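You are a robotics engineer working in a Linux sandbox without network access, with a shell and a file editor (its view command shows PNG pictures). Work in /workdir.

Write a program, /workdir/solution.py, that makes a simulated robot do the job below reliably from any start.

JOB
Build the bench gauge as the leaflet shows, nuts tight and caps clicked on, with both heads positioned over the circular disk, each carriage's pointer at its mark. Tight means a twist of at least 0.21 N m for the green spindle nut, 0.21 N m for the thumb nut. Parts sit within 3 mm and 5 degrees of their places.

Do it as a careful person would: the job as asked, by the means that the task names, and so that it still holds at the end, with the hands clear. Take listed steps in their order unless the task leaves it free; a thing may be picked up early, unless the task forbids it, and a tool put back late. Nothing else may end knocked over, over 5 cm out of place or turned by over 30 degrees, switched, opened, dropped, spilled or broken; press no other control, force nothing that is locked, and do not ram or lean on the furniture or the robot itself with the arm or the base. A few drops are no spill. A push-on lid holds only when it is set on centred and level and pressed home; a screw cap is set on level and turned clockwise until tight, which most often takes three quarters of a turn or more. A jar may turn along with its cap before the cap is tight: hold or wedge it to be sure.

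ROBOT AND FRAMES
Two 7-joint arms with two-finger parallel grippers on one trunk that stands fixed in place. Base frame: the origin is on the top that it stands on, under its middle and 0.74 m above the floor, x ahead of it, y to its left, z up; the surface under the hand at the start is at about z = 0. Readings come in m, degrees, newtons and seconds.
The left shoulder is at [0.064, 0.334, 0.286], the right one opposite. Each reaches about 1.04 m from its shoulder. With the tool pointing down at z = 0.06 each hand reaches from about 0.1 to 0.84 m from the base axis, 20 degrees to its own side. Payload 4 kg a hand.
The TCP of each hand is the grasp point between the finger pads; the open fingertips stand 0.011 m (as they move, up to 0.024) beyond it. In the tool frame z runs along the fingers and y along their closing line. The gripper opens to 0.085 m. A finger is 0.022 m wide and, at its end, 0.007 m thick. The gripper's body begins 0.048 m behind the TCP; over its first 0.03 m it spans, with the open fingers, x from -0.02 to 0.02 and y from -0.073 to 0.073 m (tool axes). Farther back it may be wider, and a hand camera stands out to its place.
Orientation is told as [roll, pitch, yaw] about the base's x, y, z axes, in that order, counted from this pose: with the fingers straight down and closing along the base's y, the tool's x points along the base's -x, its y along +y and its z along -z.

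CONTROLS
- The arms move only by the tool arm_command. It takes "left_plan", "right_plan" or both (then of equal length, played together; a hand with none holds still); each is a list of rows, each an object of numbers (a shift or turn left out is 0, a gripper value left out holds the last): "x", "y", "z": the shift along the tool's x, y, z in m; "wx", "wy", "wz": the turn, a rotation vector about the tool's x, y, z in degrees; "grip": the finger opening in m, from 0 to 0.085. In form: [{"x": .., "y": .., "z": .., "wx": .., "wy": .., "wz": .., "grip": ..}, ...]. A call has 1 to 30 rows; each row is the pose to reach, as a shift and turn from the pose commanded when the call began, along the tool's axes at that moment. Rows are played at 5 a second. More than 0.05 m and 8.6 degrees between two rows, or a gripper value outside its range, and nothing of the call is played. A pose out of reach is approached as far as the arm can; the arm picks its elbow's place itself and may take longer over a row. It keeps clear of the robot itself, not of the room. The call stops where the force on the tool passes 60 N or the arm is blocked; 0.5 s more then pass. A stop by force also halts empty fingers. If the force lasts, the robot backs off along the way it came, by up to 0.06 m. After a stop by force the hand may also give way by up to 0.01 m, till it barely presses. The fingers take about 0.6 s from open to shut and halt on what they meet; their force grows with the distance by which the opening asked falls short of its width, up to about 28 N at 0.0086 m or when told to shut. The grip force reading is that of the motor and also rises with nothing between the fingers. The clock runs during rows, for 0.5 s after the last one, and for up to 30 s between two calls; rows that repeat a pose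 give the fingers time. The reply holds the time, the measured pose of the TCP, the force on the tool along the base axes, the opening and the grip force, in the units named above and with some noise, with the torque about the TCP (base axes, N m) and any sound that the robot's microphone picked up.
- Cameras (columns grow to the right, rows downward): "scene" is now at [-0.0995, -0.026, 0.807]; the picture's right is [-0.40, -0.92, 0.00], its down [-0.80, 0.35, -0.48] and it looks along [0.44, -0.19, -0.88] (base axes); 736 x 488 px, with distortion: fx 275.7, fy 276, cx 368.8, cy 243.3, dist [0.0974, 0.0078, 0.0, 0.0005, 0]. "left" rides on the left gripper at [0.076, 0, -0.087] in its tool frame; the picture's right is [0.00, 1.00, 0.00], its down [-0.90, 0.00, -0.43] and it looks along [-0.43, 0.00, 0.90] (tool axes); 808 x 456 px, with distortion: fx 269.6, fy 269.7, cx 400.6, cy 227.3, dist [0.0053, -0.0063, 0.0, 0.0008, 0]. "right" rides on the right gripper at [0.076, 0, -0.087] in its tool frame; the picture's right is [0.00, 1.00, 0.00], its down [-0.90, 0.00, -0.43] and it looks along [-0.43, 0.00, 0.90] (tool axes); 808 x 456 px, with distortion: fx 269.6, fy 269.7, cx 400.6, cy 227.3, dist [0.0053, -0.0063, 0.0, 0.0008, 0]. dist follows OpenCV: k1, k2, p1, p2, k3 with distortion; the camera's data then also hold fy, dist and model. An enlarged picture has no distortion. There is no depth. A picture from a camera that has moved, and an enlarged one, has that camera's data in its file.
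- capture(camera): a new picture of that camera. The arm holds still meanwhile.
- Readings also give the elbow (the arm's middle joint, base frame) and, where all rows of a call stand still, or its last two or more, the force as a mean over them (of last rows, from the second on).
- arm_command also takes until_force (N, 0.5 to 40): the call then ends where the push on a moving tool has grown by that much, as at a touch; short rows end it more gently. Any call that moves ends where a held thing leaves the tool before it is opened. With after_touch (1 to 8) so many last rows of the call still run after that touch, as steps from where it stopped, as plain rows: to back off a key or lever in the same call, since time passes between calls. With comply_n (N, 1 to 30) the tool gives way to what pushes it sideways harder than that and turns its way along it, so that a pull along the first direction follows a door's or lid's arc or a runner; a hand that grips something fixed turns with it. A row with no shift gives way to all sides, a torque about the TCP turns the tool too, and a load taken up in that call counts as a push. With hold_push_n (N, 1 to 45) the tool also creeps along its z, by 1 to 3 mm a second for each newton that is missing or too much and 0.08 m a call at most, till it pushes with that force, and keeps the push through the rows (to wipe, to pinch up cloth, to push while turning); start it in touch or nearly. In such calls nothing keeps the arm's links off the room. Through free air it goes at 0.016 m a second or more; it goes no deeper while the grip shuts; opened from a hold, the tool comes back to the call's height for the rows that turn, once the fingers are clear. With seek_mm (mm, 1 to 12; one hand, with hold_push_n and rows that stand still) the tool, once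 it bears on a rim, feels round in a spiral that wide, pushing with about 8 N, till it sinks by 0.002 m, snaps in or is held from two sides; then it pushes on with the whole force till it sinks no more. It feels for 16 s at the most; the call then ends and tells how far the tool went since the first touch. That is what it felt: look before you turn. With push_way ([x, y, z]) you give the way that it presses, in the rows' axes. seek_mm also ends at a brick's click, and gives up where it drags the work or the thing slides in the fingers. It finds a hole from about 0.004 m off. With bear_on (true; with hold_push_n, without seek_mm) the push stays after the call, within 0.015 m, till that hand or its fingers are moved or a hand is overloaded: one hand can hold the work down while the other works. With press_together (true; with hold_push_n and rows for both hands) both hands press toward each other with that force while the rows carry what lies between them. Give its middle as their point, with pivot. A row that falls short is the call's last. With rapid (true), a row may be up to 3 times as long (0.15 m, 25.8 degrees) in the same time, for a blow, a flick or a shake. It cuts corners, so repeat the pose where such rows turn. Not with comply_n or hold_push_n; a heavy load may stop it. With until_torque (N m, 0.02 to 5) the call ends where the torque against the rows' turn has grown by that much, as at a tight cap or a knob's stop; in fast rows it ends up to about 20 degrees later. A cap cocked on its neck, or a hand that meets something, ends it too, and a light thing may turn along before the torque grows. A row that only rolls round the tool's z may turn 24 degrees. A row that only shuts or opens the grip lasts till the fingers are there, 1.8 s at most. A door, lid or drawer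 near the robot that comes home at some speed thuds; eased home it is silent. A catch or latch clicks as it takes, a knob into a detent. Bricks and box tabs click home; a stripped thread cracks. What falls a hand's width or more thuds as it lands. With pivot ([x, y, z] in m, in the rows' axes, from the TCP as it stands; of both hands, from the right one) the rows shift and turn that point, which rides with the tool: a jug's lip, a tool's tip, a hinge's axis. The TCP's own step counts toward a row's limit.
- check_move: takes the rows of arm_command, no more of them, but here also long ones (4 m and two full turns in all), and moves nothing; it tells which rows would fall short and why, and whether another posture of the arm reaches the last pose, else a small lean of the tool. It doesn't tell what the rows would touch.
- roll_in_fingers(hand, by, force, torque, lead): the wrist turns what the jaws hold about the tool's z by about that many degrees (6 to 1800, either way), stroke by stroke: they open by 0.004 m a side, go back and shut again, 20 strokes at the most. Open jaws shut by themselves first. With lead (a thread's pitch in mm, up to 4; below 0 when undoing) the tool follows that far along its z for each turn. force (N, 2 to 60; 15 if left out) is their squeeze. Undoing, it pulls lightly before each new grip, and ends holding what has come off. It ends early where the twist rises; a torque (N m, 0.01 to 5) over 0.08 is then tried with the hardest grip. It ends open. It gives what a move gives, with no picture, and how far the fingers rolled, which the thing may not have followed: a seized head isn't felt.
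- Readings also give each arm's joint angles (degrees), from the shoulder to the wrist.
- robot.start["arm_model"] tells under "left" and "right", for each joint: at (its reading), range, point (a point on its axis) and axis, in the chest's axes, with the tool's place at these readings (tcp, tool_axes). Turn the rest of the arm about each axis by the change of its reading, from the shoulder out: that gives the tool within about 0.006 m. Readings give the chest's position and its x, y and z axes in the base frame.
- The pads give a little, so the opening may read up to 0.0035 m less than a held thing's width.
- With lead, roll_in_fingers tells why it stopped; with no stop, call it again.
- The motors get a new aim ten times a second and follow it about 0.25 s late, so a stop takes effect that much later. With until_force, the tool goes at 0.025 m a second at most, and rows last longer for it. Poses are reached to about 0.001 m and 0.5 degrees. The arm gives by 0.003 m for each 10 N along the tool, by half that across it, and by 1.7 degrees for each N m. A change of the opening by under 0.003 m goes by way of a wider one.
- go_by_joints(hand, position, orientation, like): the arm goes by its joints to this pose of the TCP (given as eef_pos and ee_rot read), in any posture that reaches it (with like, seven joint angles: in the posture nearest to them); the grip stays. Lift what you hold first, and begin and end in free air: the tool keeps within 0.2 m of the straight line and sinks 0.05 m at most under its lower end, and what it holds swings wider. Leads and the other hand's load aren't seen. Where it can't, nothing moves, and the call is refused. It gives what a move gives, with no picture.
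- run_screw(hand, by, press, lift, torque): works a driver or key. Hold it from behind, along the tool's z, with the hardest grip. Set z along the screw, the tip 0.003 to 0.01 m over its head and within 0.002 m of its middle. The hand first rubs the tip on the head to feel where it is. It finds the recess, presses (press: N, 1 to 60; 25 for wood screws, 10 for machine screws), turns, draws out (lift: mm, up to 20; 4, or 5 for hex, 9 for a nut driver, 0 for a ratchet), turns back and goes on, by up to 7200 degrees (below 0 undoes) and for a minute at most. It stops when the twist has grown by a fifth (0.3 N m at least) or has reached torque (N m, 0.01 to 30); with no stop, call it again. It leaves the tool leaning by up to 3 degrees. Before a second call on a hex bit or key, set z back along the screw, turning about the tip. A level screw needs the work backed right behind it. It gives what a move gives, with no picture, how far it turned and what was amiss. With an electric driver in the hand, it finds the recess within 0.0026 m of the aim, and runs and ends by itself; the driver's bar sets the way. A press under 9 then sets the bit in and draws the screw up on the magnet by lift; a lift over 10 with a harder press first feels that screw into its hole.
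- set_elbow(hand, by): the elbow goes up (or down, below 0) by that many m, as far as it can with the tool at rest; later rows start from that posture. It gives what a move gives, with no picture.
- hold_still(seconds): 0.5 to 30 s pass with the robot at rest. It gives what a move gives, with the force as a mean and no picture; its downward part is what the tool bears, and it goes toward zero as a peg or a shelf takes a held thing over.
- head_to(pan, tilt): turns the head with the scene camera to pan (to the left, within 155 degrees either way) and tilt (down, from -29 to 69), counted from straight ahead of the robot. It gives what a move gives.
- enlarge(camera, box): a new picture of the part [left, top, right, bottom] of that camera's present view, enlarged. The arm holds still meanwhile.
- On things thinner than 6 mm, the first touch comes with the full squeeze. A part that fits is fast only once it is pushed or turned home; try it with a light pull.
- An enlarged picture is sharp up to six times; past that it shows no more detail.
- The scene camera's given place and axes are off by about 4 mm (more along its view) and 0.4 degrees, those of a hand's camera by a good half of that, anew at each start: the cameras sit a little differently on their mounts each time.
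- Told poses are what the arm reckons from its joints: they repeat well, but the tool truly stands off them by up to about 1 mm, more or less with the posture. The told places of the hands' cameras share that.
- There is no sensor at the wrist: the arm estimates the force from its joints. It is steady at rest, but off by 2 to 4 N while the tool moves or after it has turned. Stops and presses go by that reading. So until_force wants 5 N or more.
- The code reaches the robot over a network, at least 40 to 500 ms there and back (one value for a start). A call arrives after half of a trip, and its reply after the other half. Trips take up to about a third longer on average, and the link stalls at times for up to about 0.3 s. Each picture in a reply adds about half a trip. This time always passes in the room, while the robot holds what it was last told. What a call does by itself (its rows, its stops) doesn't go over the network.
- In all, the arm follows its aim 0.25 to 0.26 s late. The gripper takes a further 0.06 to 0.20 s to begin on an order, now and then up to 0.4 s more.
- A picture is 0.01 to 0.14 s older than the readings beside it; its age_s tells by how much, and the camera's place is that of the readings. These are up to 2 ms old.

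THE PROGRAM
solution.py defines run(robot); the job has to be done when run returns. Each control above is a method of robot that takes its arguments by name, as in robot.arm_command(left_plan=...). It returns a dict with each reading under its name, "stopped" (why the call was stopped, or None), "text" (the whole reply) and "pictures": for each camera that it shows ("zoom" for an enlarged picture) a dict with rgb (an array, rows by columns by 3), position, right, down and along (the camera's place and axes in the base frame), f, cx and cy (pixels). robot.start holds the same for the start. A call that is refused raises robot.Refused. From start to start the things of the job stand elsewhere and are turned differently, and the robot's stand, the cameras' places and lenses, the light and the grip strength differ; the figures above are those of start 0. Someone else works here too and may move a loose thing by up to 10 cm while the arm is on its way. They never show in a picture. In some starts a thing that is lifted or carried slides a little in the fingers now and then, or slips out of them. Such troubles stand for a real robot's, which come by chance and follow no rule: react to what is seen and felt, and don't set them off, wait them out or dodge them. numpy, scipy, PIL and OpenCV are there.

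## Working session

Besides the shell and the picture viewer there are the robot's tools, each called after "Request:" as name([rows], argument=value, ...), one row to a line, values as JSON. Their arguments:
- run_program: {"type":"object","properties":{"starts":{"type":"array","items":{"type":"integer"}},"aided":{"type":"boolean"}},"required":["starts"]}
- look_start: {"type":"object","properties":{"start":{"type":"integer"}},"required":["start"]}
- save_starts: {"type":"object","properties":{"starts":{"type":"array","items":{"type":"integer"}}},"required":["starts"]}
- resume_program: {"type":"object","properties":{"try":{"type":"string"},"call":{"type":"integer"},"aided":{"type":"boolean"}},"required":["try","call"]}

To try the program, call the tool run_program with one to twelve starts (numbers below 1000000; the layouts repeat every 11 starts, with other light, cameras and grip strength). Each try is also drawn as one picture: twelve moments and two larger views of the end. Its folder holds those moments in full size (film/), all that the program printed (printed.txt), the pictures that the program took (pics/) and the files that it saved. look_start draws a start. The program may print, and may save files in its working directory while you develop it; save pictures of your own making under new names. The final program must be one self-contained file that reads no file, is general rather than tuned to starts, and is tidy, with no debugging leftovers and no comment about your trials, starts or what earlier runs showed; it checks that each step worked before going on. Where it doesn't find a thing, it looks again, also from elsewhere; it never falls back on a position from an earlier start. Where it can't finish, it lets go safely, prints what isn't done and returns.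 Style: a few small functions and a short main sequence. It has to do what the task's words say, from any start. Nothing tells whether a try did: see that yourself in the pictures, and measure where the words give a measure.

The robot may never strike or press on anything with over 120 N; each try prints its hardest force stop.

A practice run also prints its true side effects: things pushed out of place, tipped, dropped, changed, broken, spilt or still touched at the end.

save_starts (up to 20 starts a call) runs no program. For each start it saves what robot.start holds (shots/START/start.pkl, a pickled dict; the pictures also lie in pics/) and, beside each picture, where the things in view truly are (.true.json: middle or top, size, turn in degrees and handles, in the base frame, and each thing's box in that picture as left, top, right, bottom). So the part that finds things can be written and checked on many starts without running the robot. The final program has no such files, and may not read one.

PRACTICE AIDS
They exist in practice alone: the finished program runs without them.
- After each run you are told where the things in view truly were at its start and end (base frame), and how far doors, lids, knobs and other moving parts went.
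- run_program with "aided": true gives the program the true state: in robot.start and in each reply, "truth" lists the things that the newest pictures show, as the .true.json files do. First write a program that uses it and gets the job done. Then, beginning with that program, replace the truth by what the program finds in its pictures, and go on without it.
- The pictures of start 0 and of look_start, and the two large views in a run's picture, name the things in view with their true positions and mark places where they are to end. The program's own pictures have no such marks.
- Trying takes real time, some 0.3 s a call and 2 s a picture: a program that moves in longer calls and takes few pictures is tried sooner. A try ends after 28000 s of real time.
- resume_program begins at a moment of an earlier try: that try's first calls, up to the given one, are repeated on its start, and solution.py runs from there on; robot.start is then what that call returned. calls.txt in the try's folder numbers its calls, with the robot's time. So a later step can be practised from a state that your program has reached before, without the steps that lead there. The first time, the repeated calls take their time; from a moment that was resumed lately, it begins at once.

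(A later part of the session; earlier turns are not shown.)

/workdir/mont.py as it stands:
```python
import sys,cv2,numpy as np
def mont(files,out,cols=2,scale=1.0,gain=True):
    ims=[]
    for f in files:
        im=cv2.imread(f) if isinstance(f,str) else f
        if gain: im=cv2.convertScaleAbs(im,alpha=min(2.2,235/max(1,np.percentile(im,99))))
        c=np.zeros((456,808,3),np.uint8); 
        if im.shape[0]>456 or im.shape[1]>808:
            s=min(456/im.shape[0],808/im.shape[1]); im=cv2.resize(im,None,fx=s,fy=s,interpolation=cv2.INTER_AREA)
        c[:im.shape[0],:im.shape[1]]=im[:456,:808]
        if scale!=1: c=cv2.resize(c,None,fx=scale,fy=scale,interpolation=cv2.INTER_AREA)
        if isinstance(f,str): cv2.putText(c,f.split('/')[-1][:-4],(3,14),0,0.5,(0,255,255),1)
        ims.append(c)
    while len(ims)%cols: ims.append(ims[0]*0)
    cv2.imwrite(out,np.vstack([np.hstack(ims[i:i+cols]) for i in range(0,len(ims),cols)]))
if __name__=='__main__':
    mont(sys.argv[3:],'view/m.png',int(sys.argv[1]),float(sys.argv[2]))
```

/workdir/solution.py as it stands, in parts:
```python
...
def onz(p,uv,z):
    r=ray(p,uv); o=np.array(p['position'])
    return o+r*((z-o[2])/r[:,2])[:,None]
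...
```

View /workdir/view/m.png

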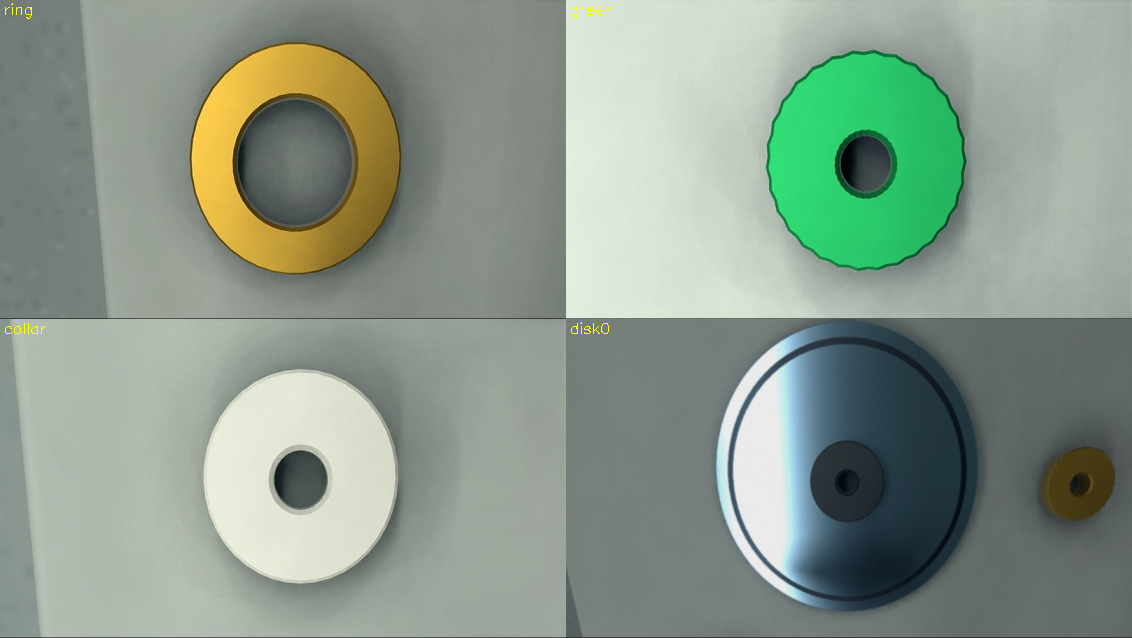

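```bash
cd /workdir
cat > dev/a_head.py <<'E'
"""Builds the bench gauge of the leaflet with two arms and their hand cameras."""
import itertools
from dataclasses import dataclass, field

import cv2
import numpy as np
from scipy.ndimage import map_coordinates
from scipy.optimize import least_squares, minimize
from scipy.spatial.transform import Rotation

MM = 0.001
UP = np.array([0.0, 0.0, 1.0])
DOWN = np.diag([-1.0, 1.0, -1.0])       # tool axes with the fingers straight down
OPEN = 0.085


class Failed(Exception):
    """A step that could not be done."""


def vec(*values):
    return np.array(values, float)


def unit(v):
    return v / np.linalg.norm(v)


def turn(axis, degrees):
    return Rotation.from_rotvec(np.radians(degrees) * np.asarray(axis, float)).as_matrix()


def heading(degrees):
    return vec(np.cos(np.radians(degrees)), np.sin(np.radians(degrees)), 0)


def bearing(v):
    return float(np.degrees(np.arctan2(v[1], v[0])))


def wrap(angle, period=360.0):
    return (angle + period / 2) % period - period / 2


def apart(a, b):
    """Distance in plan view."""
    return float(np.hypot(a[0] - b[0], a[1] - b[1]))


def at_height(p, z):
    return vec(p[0], p[1], z)


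def tool(yaw, lean=0.0, side=0.0):
    """Tool axes: yaw about the vertical; lean tips the hand's back away from its camera, side tips it sideways."""
    return turn(UP, yaw) @ turn((0, 1, 0), lean) @ turn((1, 0, 0), side) @ DOWN


def tip_reach(opening):
    """How far the fingertips stand beyond the TCP at an opening."""
    return 0.0572 * np.sqrt(1 - ((opening / 2 - 0.005) / 0.0572) ** 2) - 0.0318
E
cat > dev/b_view.py <<'E'


# ---------------------------------------------------------------- pictures

class View:
    """An enlarged picture with its camera, corrected by the mount error that was calibrated."""

    def __init__(self, picture, fix=np.zeros(6)):
        self.picture, self.rgb = picture, picture["rgb"]
        axes = np.array([picture["right"], picture["down"], picture["along"]], float).T
        self.origin = np.array(picture["position"], float) + axes @ fix[:3]
        self.axes = axes @ Rotation.from_rotvec(fix[3:]).as_matrix()
        self.f, self.middle = picture["f"], vec(picture["cx"], picture["cy"])
        self.fields = {}

    def pixel(self, points):
        local = (points - self.origin) @ self.axes
        return local[..., :2] / np.maximum(local[..., 2:], 1e-3) * self.f + self.middle

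    def on_level(self, pixel, z):
        ray = self.axes @ np.append((pixel - self.middle) / self.f, 1)
        return self.origin + ray * (z - self.origin[2]) / ray[2]

    def shows(self, points, margin=2):
        uv = self.pixel(points)
        return np.all((uv >= margin) & (uv < np.array(self.rgb.shape[1::-1]) - margin), axis=-1)

    def colours(self, points):
        uv = self.pixel(points).reshape(-1, 2)
        return np.stack([map_coordinates(self.rgb[..., c], uv.T[::-1], output=float, order=1, mode="nearest")
                         for c in range(3)], -1)

    def plan(self, centre, half, step):
        """The picture redrawn as a plan of the level through centre, and that plan's grid of points."""
        ticks = [np.arange(-round(h / step), round(h / step) + 1) * step for h in np.broadcast_to(half, 2)]
        grid = centre + np.stack([*np.meshgrid(*ticks), np.zeros((len(ticks[1]), len(ticks[0])))], -1)
        shrink = step * self.f / np.linalg.norm(centre - self.origin)
        source = cv2.GaussianBlur(self.rgb.astype(np.float32), (0, 0), max(0.4 * shrink, 0.3))
        uv = self.pixel(grid).astype(np.float32)
        return cv2.remap(source, uv, None, cv2.INTER_LINEAR, borderMode=cv2.BORDER_REPLICATE), grid

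    def edges(self, blur):
        if blur not in self.fields:
            self.fields[blur] = edge_field(self.rgb, blur)
        return self.fields[blur]


def edge_field(rgb, blur):
    """Edges as (cos, sin) of twice their normal's angle; near 1 long on any clear edge, whatever its contrast."""
    image = cv2.GaussianBlur(np.log(rgb.astype(np.float32) + 12), (0, 0), blur)
    gx, gy = (cv2.Sobel(image, cv2.CV_32F, *order, scale=blur / 8) for order in ((1, 0), (0, 1)))
    doubled = np.stack([(gx * gx - gy * gy).sum(-1), (2 * gx * gy).sum(-1)], -1)
    power = np.linalg.norm(doubled, axis=-1)
    nearby = cv2.dilate(power, np.ones((2 * round(1.2 * blur) + 1,) * 2, np.uint8))
    return doubled / (nearby + max(6 * float(np.median(power)), 1.5e-4))[..., None]


def circle(radius, z, centre=(0, 0), count=48):
    """An outline: rows of a point and the direction of the edge there."""
    a = np.linspace(0, 2 * np.pi, count, endpoint=False)
    return np.c_[centre[0] + radius * np.cos(a), centre[1] + radius * np.sin(a), np.full(count, z),
                 -np.sin(a), np.cos(a), np.zeros(count)]


def line(a, b, count=12):
    a, b = np.asarray(a, float), np.asarray(b, float)
    return np.c_[np.linspace(a, b, count + 2)[1:-1], np.tile(unit(b - a), (count, 1))]


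def polygon(corners, z, count=12):
    return np.vstack([line((*a, z), (*b, z), count) for a, b in zip(corners, [*corners[1:], corners[0]])])


def moved(outline, position, axes):
    return np.c_[outline[:, :3] @ axes.T + position, outline[:, 3:] @ axes.T]


def agreement(view, outline, blur):
    """For each point of an outline, how well the picture has an edge there that runs its way (-1 to 1)."""
    uv = view.pixel(outline[:, :3])
    along = view.pixel(outline[:, :3] + 1e-4 * outline[:, 3:]) - uv
    twice = 2 * np.arctan2(along[:, 1], along[:, 0])
    cos, sin = (map_coordinates(view.edges(blur)[..., k], uv.T[::-1], order=1) for k in (0, 1))
    return -cos * np.cos(twice) - sin * np.sin(twice)


def search(view, outline, centre, half, step, yaws=(0,), count=1):
    """The best places (score, position, yaw) for an upright outline whose foot is level with centre."""
    level = float(np.median(outline[:, 2]))
    size = int(np.abs(np.hypot(outline[:, 0], outline[:, 1])).max() / step) + 4
    image, grid = view.plan(centre + level * UP, np.asarray(half) + size * step, step)
    edges = edge_field(image, 1.0) * view.shows(grid)[..., None].astype(np.float32)
    best = np.full((grid.shape[0] - 2 * size, grid.shape[1] - 2 * size), -1.0)
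    best_yaw = np.zeros_like(best)
    for yaw in yaws:
        turned = moved(outline, 0, turn(UP, yaw))
        ray = centre + level * UP - view.origin
        flat = turned[:, :2] + (level - turned[:, 2:3]) * ray[:2] / ray[2]
        cells = np.round(flat / step).astype(int) + size
        inside = np.all((cells >= 0) & (cells <= 2 * size), axis=1)
        twice = 2 * np.arctan2(turned[:, 4], turned[:, 3])
        template = np.zeros((2 * size + 1, 2 * size + 1, 2), np.float32)
        np.add.at(template, tuple(cells[inside].T[::-1]), -np.c_[np.cos(twice), np.sin(twice)][inside] / len(outline))
        score = cv2.matchTemplate(edges, template, cv2.TM_CCORR)
        best_yaw[score > best] = yaw
        best = np.maximum(best, score)
    found = []
    for _ in range(count):
        row, col = np.unravel_index(best.argmax(), best.shape)
        found.append((float(best[row, col]), grid[row + size, col + size] - level * UP, float(best_yaw[row, col])))
        cv2.circle(best, (int(col), int(row)), max(size // 2, 3), -1.0, -1)
    return found


def refine(views, outline_at, steps, blurs=(3.0, 1.3)):
    """The parameters near zero at which outline_at(parameters, view) lies best on the edges, and its score."""
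    x, steps = np.zeros(len(steps)), np.asarray(steps, float)
    for blur in blurs:
        def misfit(x):
            return -np.mean([agreement(view, outline_at(x * steps, view), blur).mean() for view in views])
        simplex = x + np.vstack([np.zeros(len(x)), np.eye(len(x))]) * blur / blurs[0]
        result = minimize(misfit, x, method="Nelder-Mead",
                          options=dict(initial_simplex=simplex, xatol=0.02, fatol=1e-3, maxfev=120 * len(x)))
        x = result.x
    return x * steps, -float(result.fun)


def locate(view, outline, centre, half, yaws=(0,)):
    """Search and refine an upright outline: its score, position and yaw."""
    _, position, yaw = search(view, outline, centre, half, 0.5 * MM, yaws)[0]
    spin = 1.0 if len(yaws) > 1 else 0.0
    x, score = refine([view], lambda x, _: moved(outline, position + vec(x[0], x[1], 0), turn(UP, yaw + spin * x[-1])),
                      [0.5 * MM, 0.5 * MM, 1.0][:2 + int(spin)])
    return score, position + vec(x[0], x[1], 0), yaw + spin * x[-1]
E
cat > dev/c_arm.py <<'E'


# ---------------------------------------------------------------- arms

CAMERA = vec(0.076, 0, -0.087)          # in the tool frame
CAMERA_AXES = np.array([[0, 1, 0], [-0.9026, 0, -0.4305], [-0.4305, 0, 0.9026]]).T
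ROW_KEYS = ("x", "y", "z", "wx", "wy", "wz")


class Arm:
    """One arm with its gripper and camera; keeps the newest readings."""

    def __init__(self, robot, side):
        self.robot, self.side, self.reply = robot, side, robot.start
        self.lens = robot.start["pictures"][side]
        self.shoulder = np.array(robot.start["chest position"]) + robot.start["arm_model"][side]["point"][1]
        self.fix = np.zeros(6)

    def call(self, control, **arguments):
        reply = getattr(self.robot, control)(**arguments)
        if self.side + "_eef_pos" in reply:
            self.reply = reply
        return reply

    def reading(self, name):
        return np.array(self.reply[f"{self.side}_{name}"], float)

    @property
    def position(self):
        return self.reading("eef_pos")

    @property
    def axes(self):
        return Rotation.from_euler("xyz", self.reading("ee_rot"), degrees=True).as_matrix() @ DOWN

    @property
    def width(self):
        return float(self.reading("grip_width"))

    def play(self, rows, **options):
        return self.call("arm_command", **{self.side + "_plan": rows}, **options)

    def row(self, position, axes):
        spin = Rotation.from_matrix(self.axes.T @ axes).as_rotvec(degrees=True)
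        return dict(zip(ROW_KEYS, map(float, (*(self.axes.T @ (position - self.position)), *spin))))

    def between(self, poses, step, swing):
        """Poses from here through the given ones, at most step and swing apart."""
        dense, (p0, r0) = [], (self.position, self.axes)
        for p1, r1 in poses:
            spin = Rotation.from_matrix(r0.T @ r1).as_rotvec(degrees=True)
            n = max(1, int(np.ceil(max(np.linalg.norm(p1 - p0) / step, np.linalg.norm(spin) / swing))))
            dense += [(p0 + (p1 - p0) * k / n, r0 @ turn(spin, k / n)) for k in range(1, n + 1)]
            p0, r0 = p1, r1
        return dense

    def follow(self, poses, step=0.045, swing=8.0, grip=None, **options):
        """Go through the poses; False if the arm was stopped or fell short."""
        dense = self.between(poses, step, swing)
        for first in range(0, len(dense), 30):
            rows = [self.row(*pose) for pose in dense[first:first + 30]]
            if grip is not None:
                rows = [dict(row, grip=float(grip)) for row in rows]
            reply = self.play(rows, **options)
            if reply["stopped"] or "out of reach" in reply["text"]:
                return False
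        return True

    def settle(self, position, axes):
        """Take out what is left of the pose error."""
        for _ in range(3):
            error = np.array(list(self.row(position, axes).values()))
            if np.linalg.norm(error[:3]) < 0.25 * MM and np.linalg.norm(error[3:]) < 0.3:
                break
            self.follow([(position, axes)])

    def grip(self, opening):
        self.play([{"grip": float(np.clip(opening, 0, OPEN))}])
        return self.width

    def enlarged(self, box):
        return View(self.call("enlarge", camera=self.side, box=[int(v) for v in box])["pictures"]["zoom"], self.fix)

    def look(self, point, span):
        """An enlarged picture, about span high, around a point."""
        local = CAMERA_AXES.T @ (self.axes.T @ (point - self.position) - CAMERA)
        frame = np.array(self.lens["rgb"].shape[1::-1])
        half = np.clip(span / 2 * self.lens["f"] / local[2], frame[1] / 12, frame[1] / 2) * frame / frame[1]
        middle = np.clip(local[:2] / local[2] * self.lens["f"] + (self.lens["cx"], self.lens["cy"]), half, frame - half)
        return self.enlarged((*(middle - half), *(middle + half)))
E
cat > dev/dbg.py <<'E'


import pickle, time
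def save(name, v):
    pickle.dump((v.picture, getattr(v,'fixused',None)), open(name + '.pkl', 'wb'))
def brief(arm, tag=''):
    r = arm.reply; s = arm.side
    extra = [l for l in r['text'].split('\n') if not l.startswith(('t:', 'left_', 'right_', 'chest', 'head pan')) and 'joints allow' not in l]
    print(tag, 't', r['t'], np.round(arm.position*1000,1), r[s+'_ee_rot'], 'F', r[s+'_wrist_force'], 'Tz', r[s+'_ft_torque'][2], 'w', r[s+'_grip_width'], r[s+'_grip_force'], r['stopped'] or '', extra or '', flush=True)
np.set_printoptions(precision=4, suppress=True, linewidth=200)
E
cat dev/a_head.py dev/b_view.py dev/c_arm.py dev/dbg.py > solution.py; cat >> solution.py <<'E'
def run(robot):
    t0=time.time()
    L,R=Arm(robot,'left'),Arm(robot,'right')
    S=vec(0.324,-0.17,0.038)
    L.follow([(vec(0.35,0.2,0.35),tool(90))],0.14,24,rapid=True); brief(L)
    for A in (R,L):
        A.follow([(at_height(S,0.3),tool(90))],0.14,24,rapid=True); brief(A)
        for i,(d,yaw,lean) in enumerate([((0,0,.29),90,0),((0,0,.29),180,0),((0,0,.29),270,0),((0,0,.19),270,0),((0,0,.19),180,0),((0,0,.19),90,0),((0.0,0.08,.19),90,0),((0.03,0.08,.2),180,0),((0.03,-0.08,.2),180,0),((0.08,0,.2),180,20)]):
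            p=at_height(S,0)+d
            A.follow([(p,tool(yaw,lean))],0.14,24,rapid=True); brief(A,i)
            save(f'{A.side}{i}',A.look(S+0.02*UP,0.11))
        A.settle(p,tool(180,20)); brief(A,'settled')
        if A is R: A.follow([(vec(0.4,-0.5,0.35),tool(180))],0.14,24,rapid=True)
    print(time.time()-t0)
E
```

```text
(no output)
```

Request:
run_program(starts=[0])

```text
start 0: the program ran to its end; ended at 45 s after 50 calls; force stops 0; side effects: none; picture: runs/009_start0/film.png
truly, at the start (base frame, m): brass spacer ring middle [0.482, -0.213, 0.005], turned 149.0 degrees; small turntable middle [0.433, -0.516, 0.014], turned -126.0 degrees; disk rest middle [0.25, -0.442, 0.009], turned 99.0 degrees; disk rest middle [0.502, -0.308, 0.009], turned -5.0 degrees; disk rest middle [0.276, -0.391, 0.009], turned 25.0 degrees; small circular disk middle [0.389, 0.133, 0.01], turned 87.0 degrees; clamp collar middle [0.482, -0.028, 0.005], turned -81.0 degrees; small arm head middle [0.228, 0.144, 0.055], turned -18.0 degrees; head bracket middle [0.253, -0.649, 0.006], turned 51.0 degrees; small sensor head middle [0.212, 0.248, 0.049], turned 138.0 degrees; green spindle nut middle [0.463, -0.134, 0.008], turned -65.0 degrees; thumb nut middle [0.286, 0.134, 0.008], turned 56.0 degrees; lamp cap middle [0.454, -0.286, 0.011], turned -76.0 degrees; thumb nut middle [0.453, 0.233, 0.008], turned -12.0 degrees; filter cap middle [0.446, -0.082, 0.011], turned -32.0 degrees; red carriage middle [0.248, -0.305, 0.148], slid to 0.0 (shut 0.0, open 0.105)
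truly, at the end (base frame, m): brass spacer ring middle [0.482, -0.213, 0.005], turned 149.0 degrees; small turntable middle [0.433, -0.516, 0.014], turned -126.0 degrees; disk rest middle [0.25, -0.442, 0.009], turned 99.0 degrees; disk rest middle [0.502, -0.308, 0.009], turned -5.0 degrees; disk rest middle [0.276, -0.391, 0.009], turned 25.0 degrees; small circular disk middle [0.389, 0.133, 0.01], turned 87.0 degrees; clamp collar middle [0.482, -0.028, 0.005], turned -81.0 degrees; head bracket middle [0.14, -0.439, 0.006], turned 89.0 degrees; small arm head middle [0.228, 0.144, 0.055], turned -18.0 degrees; head bracket middle [0.253, -0.649, 0.006], turned 51.0 degrees; small sensor head middle [0.212, 0.248, 0.049], turned 138.0 degrees; green spindle nut middle [0.463, -0.134, 0.008], turned -65.0 degrees; thumb nut middle [0.286, 0.134, 0.008], turned 56.0 degrees; lamp cap middle [0.454, -0.286, 0.011], turned -76.0 degrees; thumb nut middle [0.453, 0.233, 0.008], turned -12.0 degrees; filter cap middle [0.446, -0.082, 0.011], turned -32.0 degrees
truly, parts that move: red carriage slides from 0 (shut) to 105 (open) mm: 0 at the start, 0 to 0 on the way, 0 at the end; blue carriage slides from 0 (shut) to 105 (open) mm: 0 at the start, 0 to 0 on the way, 0 at the end
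 t 2.1 [349.1 199.8 349.8] [-0.2, 0.2, 90.1] F [-0.5, -0.3, 1.6] Tz -0.01 w 0.0852 0.2  
 t 4.2 [ 324.9 -170.8  300.9] [-0.1, -0.1, 89.9] F [0.3, 0.2, 2.6] Tz 0.2 w 0.0852 0.1  
0 t 5.7 [ 323.5 -168.3  289.7] [0.0, -0.1, 89.9] F [0.1, -0.7, 3.8] Tz 0.19 w 0.0852 0.1  
1 t 7.9 [ 323.9 -170.4  289.8] [0.3, -0.3, -179.8] F [0.6, 0.1, 4.8] Tz 0.17 w 0.0852 0.1  
2 t 10.2 [ 324.1 -170.2  289.9] [0.3, 0.0, -90.0] F [0.4, 0.6, 3.3] Tz 0.1 w 0.0852 0.0  
3 t 11.2 [ 323.7 -170.3  189.9] [-0.1, 0.1, -90.1] F [0.7, 0.0, 2.8] Tz 0.16 w 0.0852 0.1  
4 t 13.2 [ 324.5 -169.1  190.5] [-0.1, 0.1, 179.9] F [0.5, -0.1, 5.1] Tz 0.13 w 0.0852 0.1  
5 t 15.0 [ 324.2 -169.9  189.3] [0.0, 0.0, 89.9] F [0.9, -0.2, 4.2] Tz 0.17 w 0.0852 0.1  
6 t 15.8 [323.  -89.9 189.7] [-0.1, 0.5, 90.1] F [0.9, -1.0, 3.0] Tz 0.2 w 0.0852 0.0  
7 t 17.5 [354.6 -89.8 201.3] [-0.3, -0.3, -179.8] F [0.2, 1.0, 4.5] Tz 0.19 w 0.0852 0.0  
8 t 18.6 [ 352.9 -251.1  198.7] [-0.6, 0.2, 179.8] F [1.0, 0.3, 4.5] Tz 0.18 w 0.0852 0.1  
9 t 19.8 [ 404.  -169.1  198.9] [0.6, 19.8, -179.9] F [2.6, 0.8, 3.8] Tz 0.15 w 0.0852 0.1  
settled t 22.2 [ 403.3 -170.6  200.1] [0.0, 20.1, -180.0] F [1.9, -0.8, 4.2] Tz 0.25 w 0.0852 0.0  
 t 26.8 [ 325.2 -168.7  299.9] [0.0, 0.0, 90.0] F [-2.5, 1.0, 1.4] Tz 0.03 w 0.0852 0.0  
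0 t 28.3 [ 323.4 -171.1  289. ] [0.0, -0.1, 90.0] F [-0.6, 0.1, 1.3] Tz 0.08 w 0.0852 0.1  
1 t 30.3 [ 323.5 -170.4  290.2] [-0.3, 0.0, -179.8] F [-0.8, 2.8, 2.6] Tz 0.1 w 0.0852 0.0  
2 t 32.4 [ 324.  -169.2  289.1] [-0.1, -0.1, -90.1] F [-0.3, 0.4, 1.4] Tz 0.08 w 0.0852 0.0  
3 t 33.4 [ 324.  -170.7  191. ] [-0.2, -0.1, -90.3] F [0.5, 0.2, 1.3] Tz 0.01 w 0.0852 0.1  
4 t 35.3 [ 324.1 -169.9  189.9] [0.1, 0.0, -179.9] F [-0.7, 1.4, 3.2] Tz 0.03 w 0.0852 0.0  
5 t 37.2 [ 324.1 -169.8  189.7] [-0.3, -0.1, 90.1] F [-1.2, 0.2, 2.2] Tz 0.04 w 0.0852 0.1  
6 t 38.4 [324.6 -89.7 190.8] [0.0, 0.0, 89.9] F [-0.5, 0.6, 0.9] Tz 0.02 w 0.0852 0.1  
7 t 40.1 [353.  -91.  198.9] [0.2, -0.1, -179.7] F [-0.1, 1.5, 2.9] Tz 0.07 w 0.0852 0.0  
8 t 41.7 [ 353.  -249.8  199.5] [-0.4, -0.3, 180.0] F [-1.7, 0.2, 1.6] Tz 0.19 w 0.0852 0.1  
9 t 43.0 [ 405.2 -169.6  200.9] [0.5, 19.9, 179.8] F [-1.1, 1.2, 0.3] Tz 0.03 w 0.0852 0.1  
settled t 45.4 [ 404.2 -169.9  199.6] [-0.1, 19.7, 179.6] F [-2.2, 1.1, 1.5] Tz -0.02 w 0.0852 0.2  
70.41735601425171
```

```bash
cd /workdir; cat > off.py <<'E'
import pickle,glob,sys,time
src=''.join(open(f).read() for f in sorted(glob.glob('/workdir/dev/[a-k]_*.py')))
exec(src)
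np.set_printoptions(precision=4, suppress=True, linewidth=200)
def load(f,fix=None):
    p,fx=pickle.load(open(f,'rb'))
    return View(p,fix if fix is not None else (fx if fx is not None else np.zeros(6)))
def draw(v,outline,img=None,col=(255,0,255)):
    im=cv2.convertScaleAbs(v.rgb[:,:,::-1].copy(),alpha=min(2.5,235/np.percentile(v.rgb,99))) if img is None else img
    for u in v.pixel(outline[:,:3]): cv2.circle(im,(int(u[0]*16),int(u[1]*16)),16,col,-1,cv2.LINE_AA,4)
    return im
from mont import mont
E
python3 - <<'E'
exec(open('off.py').read())
FL=np.vstack([circle(0.027,0,count=72)])
ims=[]
for side in ('right','left'):
    obs=[]
    for i in range(10):
        v=load(f'runs/009_start0/{side}{i}.pkl'); t=time.time()
        _,p,_=search(v,FL,vec(0.324,-0.17,0.038),0.015,0.0005)[0]
        x,s=refine([v],lambda x,_: moved(circle(0.027+x[2],0,count=72),p+vec(x[0],x[1],0),np.eye(3)),[.0005]*3)
        p=p+vec(x[0],x[1],0); print(side,i,round(s,2),p*1000,round(27+x[2]*1000,2),round(time.time()-t,2))
        obs.append((v,v.pixel(p)))
        if i in(0,4,9): ims.append(draw(v,moved(circle(0.027+x[2],0,count=72),p,np.eye(3))))
    def res(x,obs):
        P=x[6:9]
        return np.concatenate([(View(v.picture,x[:6]).on_level(uv,P[2])-P)[:2]/0.0001 for v,uv in obs]+[x[:3]/0.0025,x[3:6]/0.0045,[(P[2]-0.038)/0.001]])
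    for sel in (range(10),range(6),[0,1,2,3,5,9],[0,2,3,5,7,8,9]):
        r=least_squares(res,np.r_[np.zeros(6),0.324,-0.17,0.038],args=([obs[i] for i in sel],),x_scale=1e-3)
        print(r.x*1000,np.round(res(r.x,obs)[:20]/10,2))
mont(ims,'view/m.png',3,0.7,False)
E
```

```text
right 0 0.72 [ 321.0158 -169.9256   38.    ] 27.3 0.16
right 1 0.75 [ 324.1192 -172.0213   38.    ] 27.34 0.11
right 2 0.71 [ 326.1616 -169.2752   38.    ] 27.34 0.1
right 3 0.65 [ 325.6738 -168.5113   38.    ] 27.23 0.09
right 4 0.69 [ 324.5993 -171.3776   38.    ] 27.25 0.09
right 5 0.65 [ 321.8104 -170.4703   38.    ] 27.2 0.1
right 6 0.86 [ 322.0987 -168.6975   38.    ] 26.7 0.08
right 7 0.69 [ 325.0237 -170.2487   38.    ] 27.39 0.08
right 8 0.66 [ 325.1779 -173.0462   38.    ] 27.26 0.12
right 9 0.72 [ 326.5732 -171.6845   38.    ] 27.38 0.09
[  -0.1508    1.532    -4.0507    0.8752   -7.0442   -0.1886  323.7127 -169.4983   37.5438] [-0.15 -0.07  0.08  0.03 -0.1  -0.15  0.07  0.08 -0.01  0.01 -0.02 -0.07  0.1   0.17 -0.09 -0.03  0.12  0.14  0.   -0.11]
[  -0.4397    1.9926   -0.8114    4.1485   -5.5831   -2.7817  323.6754 -169.5164   37.6634] [-0.12 -0.03  0.08  0.04 -0.05 -0.14  0.07  0.05 -0.02  0.07  0.04  0.    0.37  1.25  0.51  0.93  0.27 -0.92  1.77 -0.45]
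[  -0.4223    1.7532   -4.0206    1.4366   -6.2349   -0.0717  323.6883 -169.5409   37.5882] [-0.14 -0.01  0.09  0.06 -0.06 -0.12  0.03  0.05 -0.06  0.12  0.07  0.04  0.2   0.29 -0.13  0.05  0.09  0.2   0.01 -0.01]
[  -0.4418    2.0912   -4.2035    2.092    -6.0234   -0.7317  323.6757 -169.5358   38.0234] [-0.13 -0.06  0.14  0.06 -0.05 -0.09  0.05  0.03 -0.05  0.1   0.07  0.05  0.26  0.36 -0.04  0.08  0.07  0.1   0.02 -0.11]
left 0 0.79 [ 326.2247 -169.0867   38.    ] 27.57 0.08
left 1 0.84 [ 324.1969 -168.1341   38.    ] 27.59 0.08
left 2 0.81 [ 322.6189 -171.2497   38.    ] 27.58 0.08
left 3 0.74 [ 323.1092 -170.8551   38.    ] 27.58 0.09
left 4 0.76 [ 323.9944 -168.786    38.    ] 27.58 0.08
left 5 0.73 [ 326.2306 -169.532    38.    ] 27.54 0.13
left 6 0.88 [ 326.442 -168.589   38.   ] 27.08 0.08
left 7 0.73 [ 324.1758 -167.8258   38.    ] 27.63 0.09
left 8 0.74 [ 324.4431 -169.4073   38.    ] 27.64 0.08
left 9 0.78 [ 325.6821 -168.6972   38.    ] 27.63 0.09
[   0.8424   -0.1924   -3.3887   -0.4311    2.7851    0.7282  324.7138 -170.1942   38.3705] [-0.32  0.23  0.39  0.24 -0.26 -0.17 -0.02  0.02 -0.02 -0.12 -0.03 -0.01  0.2   0.05 -0.17 -0.13  0.21 -0.05  0.02 -0.06]
[   0.7114   -0.0574   -0.6792    1.7301    2.7836    2.9802  324.6584 -170.1676   38.1904] [-0.32  0.21  0.42  0.17 -0.16 -0.22 -0.02 -0.03  0.01 -0.1   0.07 -0.02  0.13  0.82 -0.03  0.68  0.71 -0.77  1.5   0.24]
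[   0.8192   -0.3043   -3.3597   -0.5653    2.7544    1.6473  324.6696 -170.1409   38.0637] [-0.31  0.18  0.42  0.15 -0.17 -0.24  0.03 -0.05  0.   -0.17  0.02 -0.04  0.17 -0.06 -0.25 -0.25  0.28 -0.01  0.01  0.  ]
[   0.7373    0.6959   -3.8108    1.9681    3.1066   -0.2171  324.6089 -170.2175   38.8199] [-0.14  0.08  0.67  0.33 -0.22  0.02  0.03 -0.03  0.   -0.04  0.13  0.1   0.44  0.11 -0.03 -0.09  0.19  0.03  0.04 -0.11]
```

View /workdir/view/m.png

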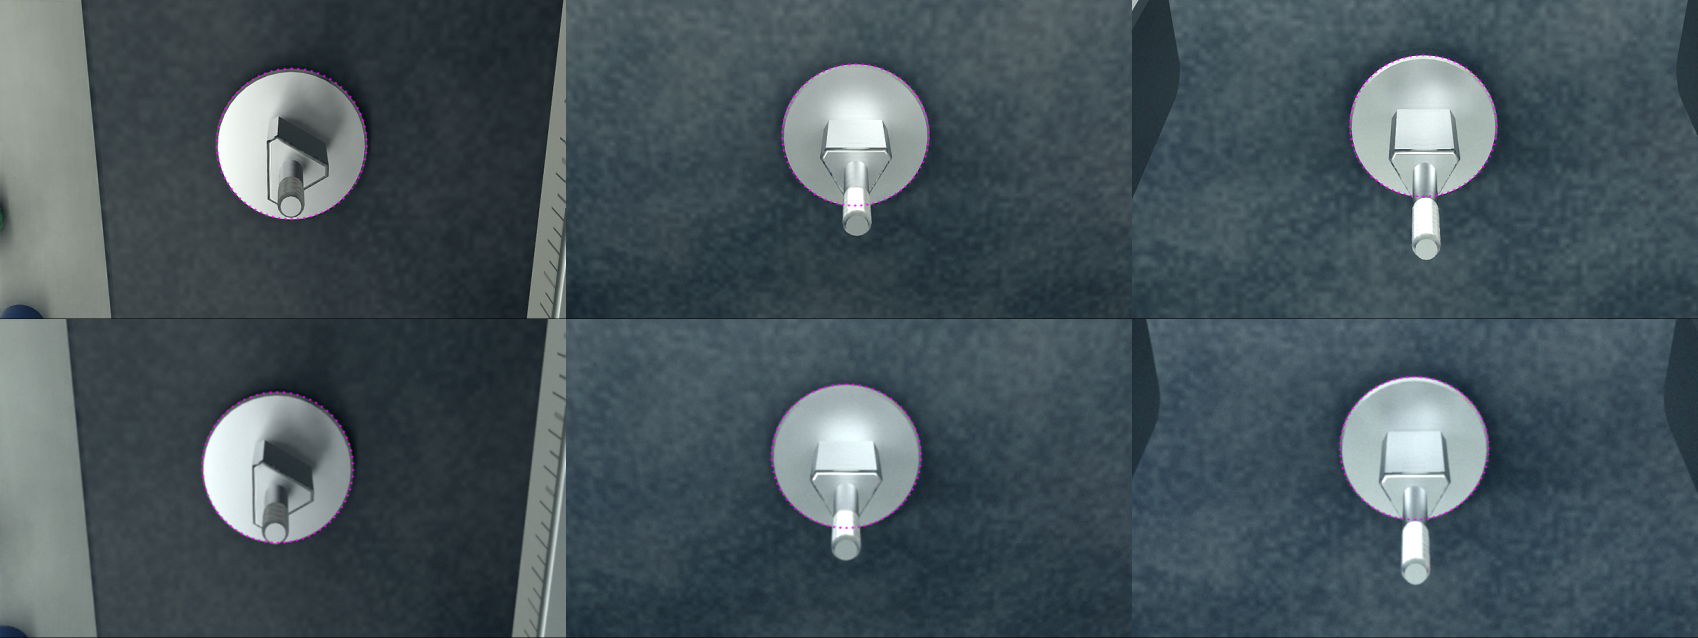

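```bash
cd /workdir; cat dev/a_head.py dev/b_view.py dev/c_arm.py dev/dbg.py > solution.py; cat >> solution.py <<'E'
def run(robot):
    L,R=Arm(robot,'left'),Arm(robot,'right')
    S=vec(0.3237,-0.1695,0.038)
    L.follow([(vec(0.35,0.2,0.35),tool(90))],0.14,24,rapid=True)
    A=R; A.fix=vec(-0.15,1.53,-4.05,0.875,-7.04,-0.19)*1e-3
    p=vec(0.482,-0.213,0.13)
    A.follow([(vec(.45,-.3,.3),tool(90)),(p,tool(180))],0.14,24,rapid=True); brief(A,'arr')
    for i in range(3):
        A.play([{}]); brief(A,'hold')
    for i in range(4):
        A.follow([(p,tool(180))]); brief(A,'corr')
    for i in range(6):
        A.play([{'x':0.0003*(1 if i<3 else -1)}]); brief(A,'x.3')
    for i in range(4):
        A.play([{'y':0.0005*(1 if i<2 else -1)}]); brief(A,'y.5')
    A.follow([(p-0.08*UP,tool(180))]); brief(A,'down')
    A.play([{}]); brief(A,'hold')
    A.follow([(p,tool(180))]); brief(A,'up')
    A.follow([(p-0.08*UP,tool(180))],0.015); brief(A,'down slow')
    A.follow([(p,tool(180))],0.015); brief(A,'up')
    # touch table
    A.follow([(vec(0.45,-0.38,0.13),tool(180)),(vec(0.45,-0.38,0.035),tool(180))],grip=0.03); brief(A,'over')
    A.follow([(vec(0.45,-0.38,0.015),tool(180))],0.002,until_force=6); brief(A,'touch')
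    A.play([{}]); brief(A,'hold')
    A.play([{'z':-0.01}]); brief(A,'back')
    print(A.call('check_move',right_plan=[A.row(vec(0.138,-0.385,0.15),tool(180)),A.row(vec(0.138,-0.385,0.03),tool(180))]))
    print(A.call('check_move',right_plan=[A.row(vec(0.3,-0.385,0.15),tool(180))]))
E
```

```text
(no output)
```

Request:
run_program(starts=[0])

```text
start 0: the program ran to its end; ended at 30 s after 30 calls; force stops 0; side effects: none; picture: runs/010_start0/film.png
truly, at the start (base frame, m): brass spacer ring middle [0.482, -0.213, 0.005], turned 149.0 degrees; small turntable middle [0.433, -0.516, 0.014], turned -126.0 degrees; disk rest middle [0.25, -0.442, 0.009], turned 99.0 degrees; disk rest middle [0.502, -0.308, 0.009], turned -5.0 degrees; disk rest middle [0.276, -0.391, 0.009], turned 25.0 degrees; small circular disk middle [0.389, 0.133, 0.01], turned 87.0 degrees; clamp collar middle [0.482, -0.028, 0.005], turned -81.0 degrees; small arm head middle [0.228, 0.144, 0.055], turned -18.0 degrees; head bracket middle [0.253, -0.649, 0.006], turned 51.0 degrees; small sensor head middle [0.212, 0.248, 0.049], turned 138.0 degrees; green spindle nut middle [0.463, -0.134, 0.008], turned -65.0 degrees; thumb nut middle [0.286, 0.134, 0.008], turned 56.0 degrees; lamp cap middle [0.454, -0.286, 0.011], turned -76.0 degrees; thumb nut middle [0.453, 0.233, 0.008], turned -12.0 degrees; filter cap middle [0.446, -0.082, 0.011], turned -32.0 degrees; red carriage middle [0.248, -0.305, 0.148], slid to 0.0 (shut 0.0, open 0.105)
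truly, at the end (base frame, m): brass spacer ring middle [0.482, -0.213, 0.005], turned 149.0 degrees; small turntable middle [0.433, -0.516, 0.014], turned -126.0 degrees; disk rest middle [0.25, -0.442, 0.009], turned 99.0 degrees; disk rest middle [0.502, -0.308, 0.009], turned -5.0 degrees; disk rest middle [0.276, -0.391, 0.009], turned 25.0 degrees; small circular disk middle [0.389, 0.133, 0.01], turned 87.0 degrees; clamp collar middle [0.482, -0.028, 0.005], turned -81.0 degrees; small arm head middle [0.228, 0.144, 0.055], turned -18.0 degrees; head bracket middle [0.253, -0.649, 0.006], turned 51.0 degrees; small sensor head middle [0.212, 0.248, 0.049], turned 138.0 degrees; green spindle nut middle [0.463, -0.134, 0.008], turned -65.0 degrees; thumb nut middle [0.286, 0.134, 0.008], turned 56.0 degrees; lamp cap middle [0.454, -0.286, 0.011], turned -76.0 degrees; thumb nut middle [0.453, 0.233, 0.008], turned -12.0 degrees; filter cap middle [0.446, -0.082, 0.011], turned -32.0 degrees; red carriage middle [0.248, -0.305, 0.148], slid to 0.0 (shut 0.0, open 0.105)
truly, parts that move: red carriage slides from 0 (shut) to 105 (open) mm: 0 at the start, 0 to 0 on the way, 0 at the end
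 0.1  
x.3 t 13.0 [ 482.4 -213.3  129.6] [0.2, 0.3, -180.0] F [0.4, 0.8, 4.6] Tz 0.13 w 0.0852 0.1  
x.3 t 13.8 [ 482.4 -213.3  129.6] [0.2, 0.3, -180.0] F [0.2, 0.7, 4.6] Tz 0.12 w 0.0852 0.1  
x.3 t 14.5 [ 481.4 -212.8  129.6] [0.2, 0.3, -180.0] F [0.4, 0.5, 4.1] Tz 0.17 w 0.0852 0.1  
y.5 t 15.3 [ 481.5 -212.9  129.7] [0.2, 0.3, -180.0] F [0.3, 0.4, 4.3] Tz 0.18 w 0.0852 0.0  
y.5 t 16.0 [ 481.8 -214.4  129.6] [0.2, 0.3, -180.0] F [0.3, -0.1, 4.4] Tz 0.13 w 0.0852 0.1  
y.5 t 16.8 [ 481.7 -214.4  129.3] [0.2, 0.3, 180.0] F [0.6, 0.2, 4.7] Tz 0.12 w 0.0852 0.1  
y.5 t 17.5 [ 481.3 -212.7  129.3] [0.2, 0.3, -180.0] F [0.9, 0.8, 4.3] Tz 0.22 w 0.0852 0.0  
down t 18.5 [ 482.5 -213.2   50.3] [0.0, -0.3, -180.0] F [1.0, 0.8, 5.2] Tz 0.13 w 0.0852 0.1  
hold t 19.2 [ 482.  -213.4   50.1] [0.0, -0.1, -180.0] F [1.4, 0.3, 4.5] Tz 0.16 w 0.0852 0.0  
up t 20.4 [ 482.2 -213.6  130.8] [0.0, 0.0, 180.0] F [0.7, -0.9, 4.1] Tz 0.18 w 0.0852 0.0  
down slow t 22.1 [ 481.7 -212.1   49.4] [0.0, -0.2, -180.0] F [0.8, -0.8, 5.2] Tz 0.22 w 0.0852 0.1  
up t 23.9 [ 481.9 -212.9  130.4] [0.0, 0.1, 180.0] F [0.9, -0.1, 4.0] Tz 0.2 w 0.0852 0.1  
over t 25.8 [ 449.8 -380.5   34.1] [0.1, -0.1, -180.0] F [0.1, 0.0, 4.4] Tz 0.2 w 0.0295 0.1  
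touch t 27.9 [ 450.2 -380.1   23.5] [0.1, 0.0, -180.0] F [0.8, 0.6, 2.2] Tz 0.03 w 0.0295 0.2 stopped in row 8 (right hand): the force on the tool changed by as much as was asked; the commanded pose now lies on the row's line, as far along as the tool got ["stopped in row 8 (right hand): the force on the tool changed by as much as was asked; the commanded pose now lies on the row's line, as far along as the tool got"]
hold t 28.7 [ 450.3 -380.1   23.5] [0.2, 0.0, -180.0] F [1.2, 0.8, 1.6] Tz 0.03 w 0.0295 0.0  
back t 29.4 [ 450.2 -380.1   33.5] [0.2, 0.1, -179.9] F [1.9, 0.9, 0.3] Tz -0.15 w 0.0295 0.0  
{'stopped': None, 'text': 'right hand would fall short: row 1, 2 (row 1: joint 4 at its end (1 is at the shoulder); short by 0.116 m and 0.0 degrees; no clear posture reaches the last pose from here; it does with the tool turned by [0.0, 30.0, 0.0] degrees about the base axes)', 'right hand would fall short': 'row 1, 2 (row 1: joint 4 at its end (1 is at the shoulder); short by 0.116 m and 0.0 degrees; no clear posture reaches the last pose from here; it does with the tool turned by [0.0, 30.0, 0.0] degrees about the base axes)', 'pictures': {}}
{'stopped': None, 'text': 'every row is in reach', 'every row is in reach': '', 'pictures': {}}
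```

```bash
cd /workdir; head -12 runs/010_start0/printed.txt
```

```text
arr t 4.7 [ 482.  -212.6  130.2] [0.1, -0.3, -179.6] F [1.5, -0.4, 5.4] Tz 0.26 w 0.0852 0.0  
hold t 5.5 [ 481.9 -212.5  130.2] [0.0, -0.2, -180.0] F [1.1, -1.0, 5.5] Tz 0.23 w 0.0852 0.0  
hold t 6.2 [ 482.  -212.6  130.3] [0.0, -0.2, 180.0] F [0.7, -1.0, 5.5] Tz 0.22 w 0.0852 0.0  
hold t 7.0 [ 482.  -212.6  130.2] [0.0, -0.2, 180.0] F [0.7, -0.8, 5.4] Tz 0.21 w 0.0852 0.0  
corr t 7.8 [ 482.1 -212.5  130.1] [0.2, 0.3, 180.0] F [0.7, -0.4, 5.2] Tz 0.16 w 0.0852 0.1  
corr t 8.5 [ 481.7 -213.4  130.2] [-0.4, 0.0, -180.0] F [0.9, 0.0, 5.9] Tz 0.24 w 0.0852 0.0  
corr t 9.2 [ 482.7 -213.1  130.3] [0.0, -0.2, 180.0] F [0.9, 0.8, 4.0] Tz 0.21 w 0.0852 0.1  
corr t 10.0 [ 481.9 -213.1  129.7] [0.2, 0.3, 180.0] F [-0.2, 1.2, 4.2] Tz 0.14 w 0.0852 0.2  
x.3 t 10.8 [ 481.4 -212.9  129.7] [0.2, 0.3, -180.0] F [-0.1, 0.6, 4.8] Tz 0.16 w 0.0852 0.1  
x.3 t 11.5 [ 482.4 -213.3  129.6] [0.2, 0.3, 180.0] F [0.2, 0.7, 4.5] Tz 0.15 w 0.0852 0.0  
x.3 t 12.3 [ 482.4 -213.3  129.6] [0.2, 0.3, -180.0] F [0.3, 0.7, 4.6] Tz 0.14 w 0.0852 0.1  
x.3 t 13.0 [ 482.4 -213.3  129.6] [0.2, 0.3, -180.0] F [0.4, 0.8, 4.6] Tz 0.13 w 0.0852 0.1  
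```

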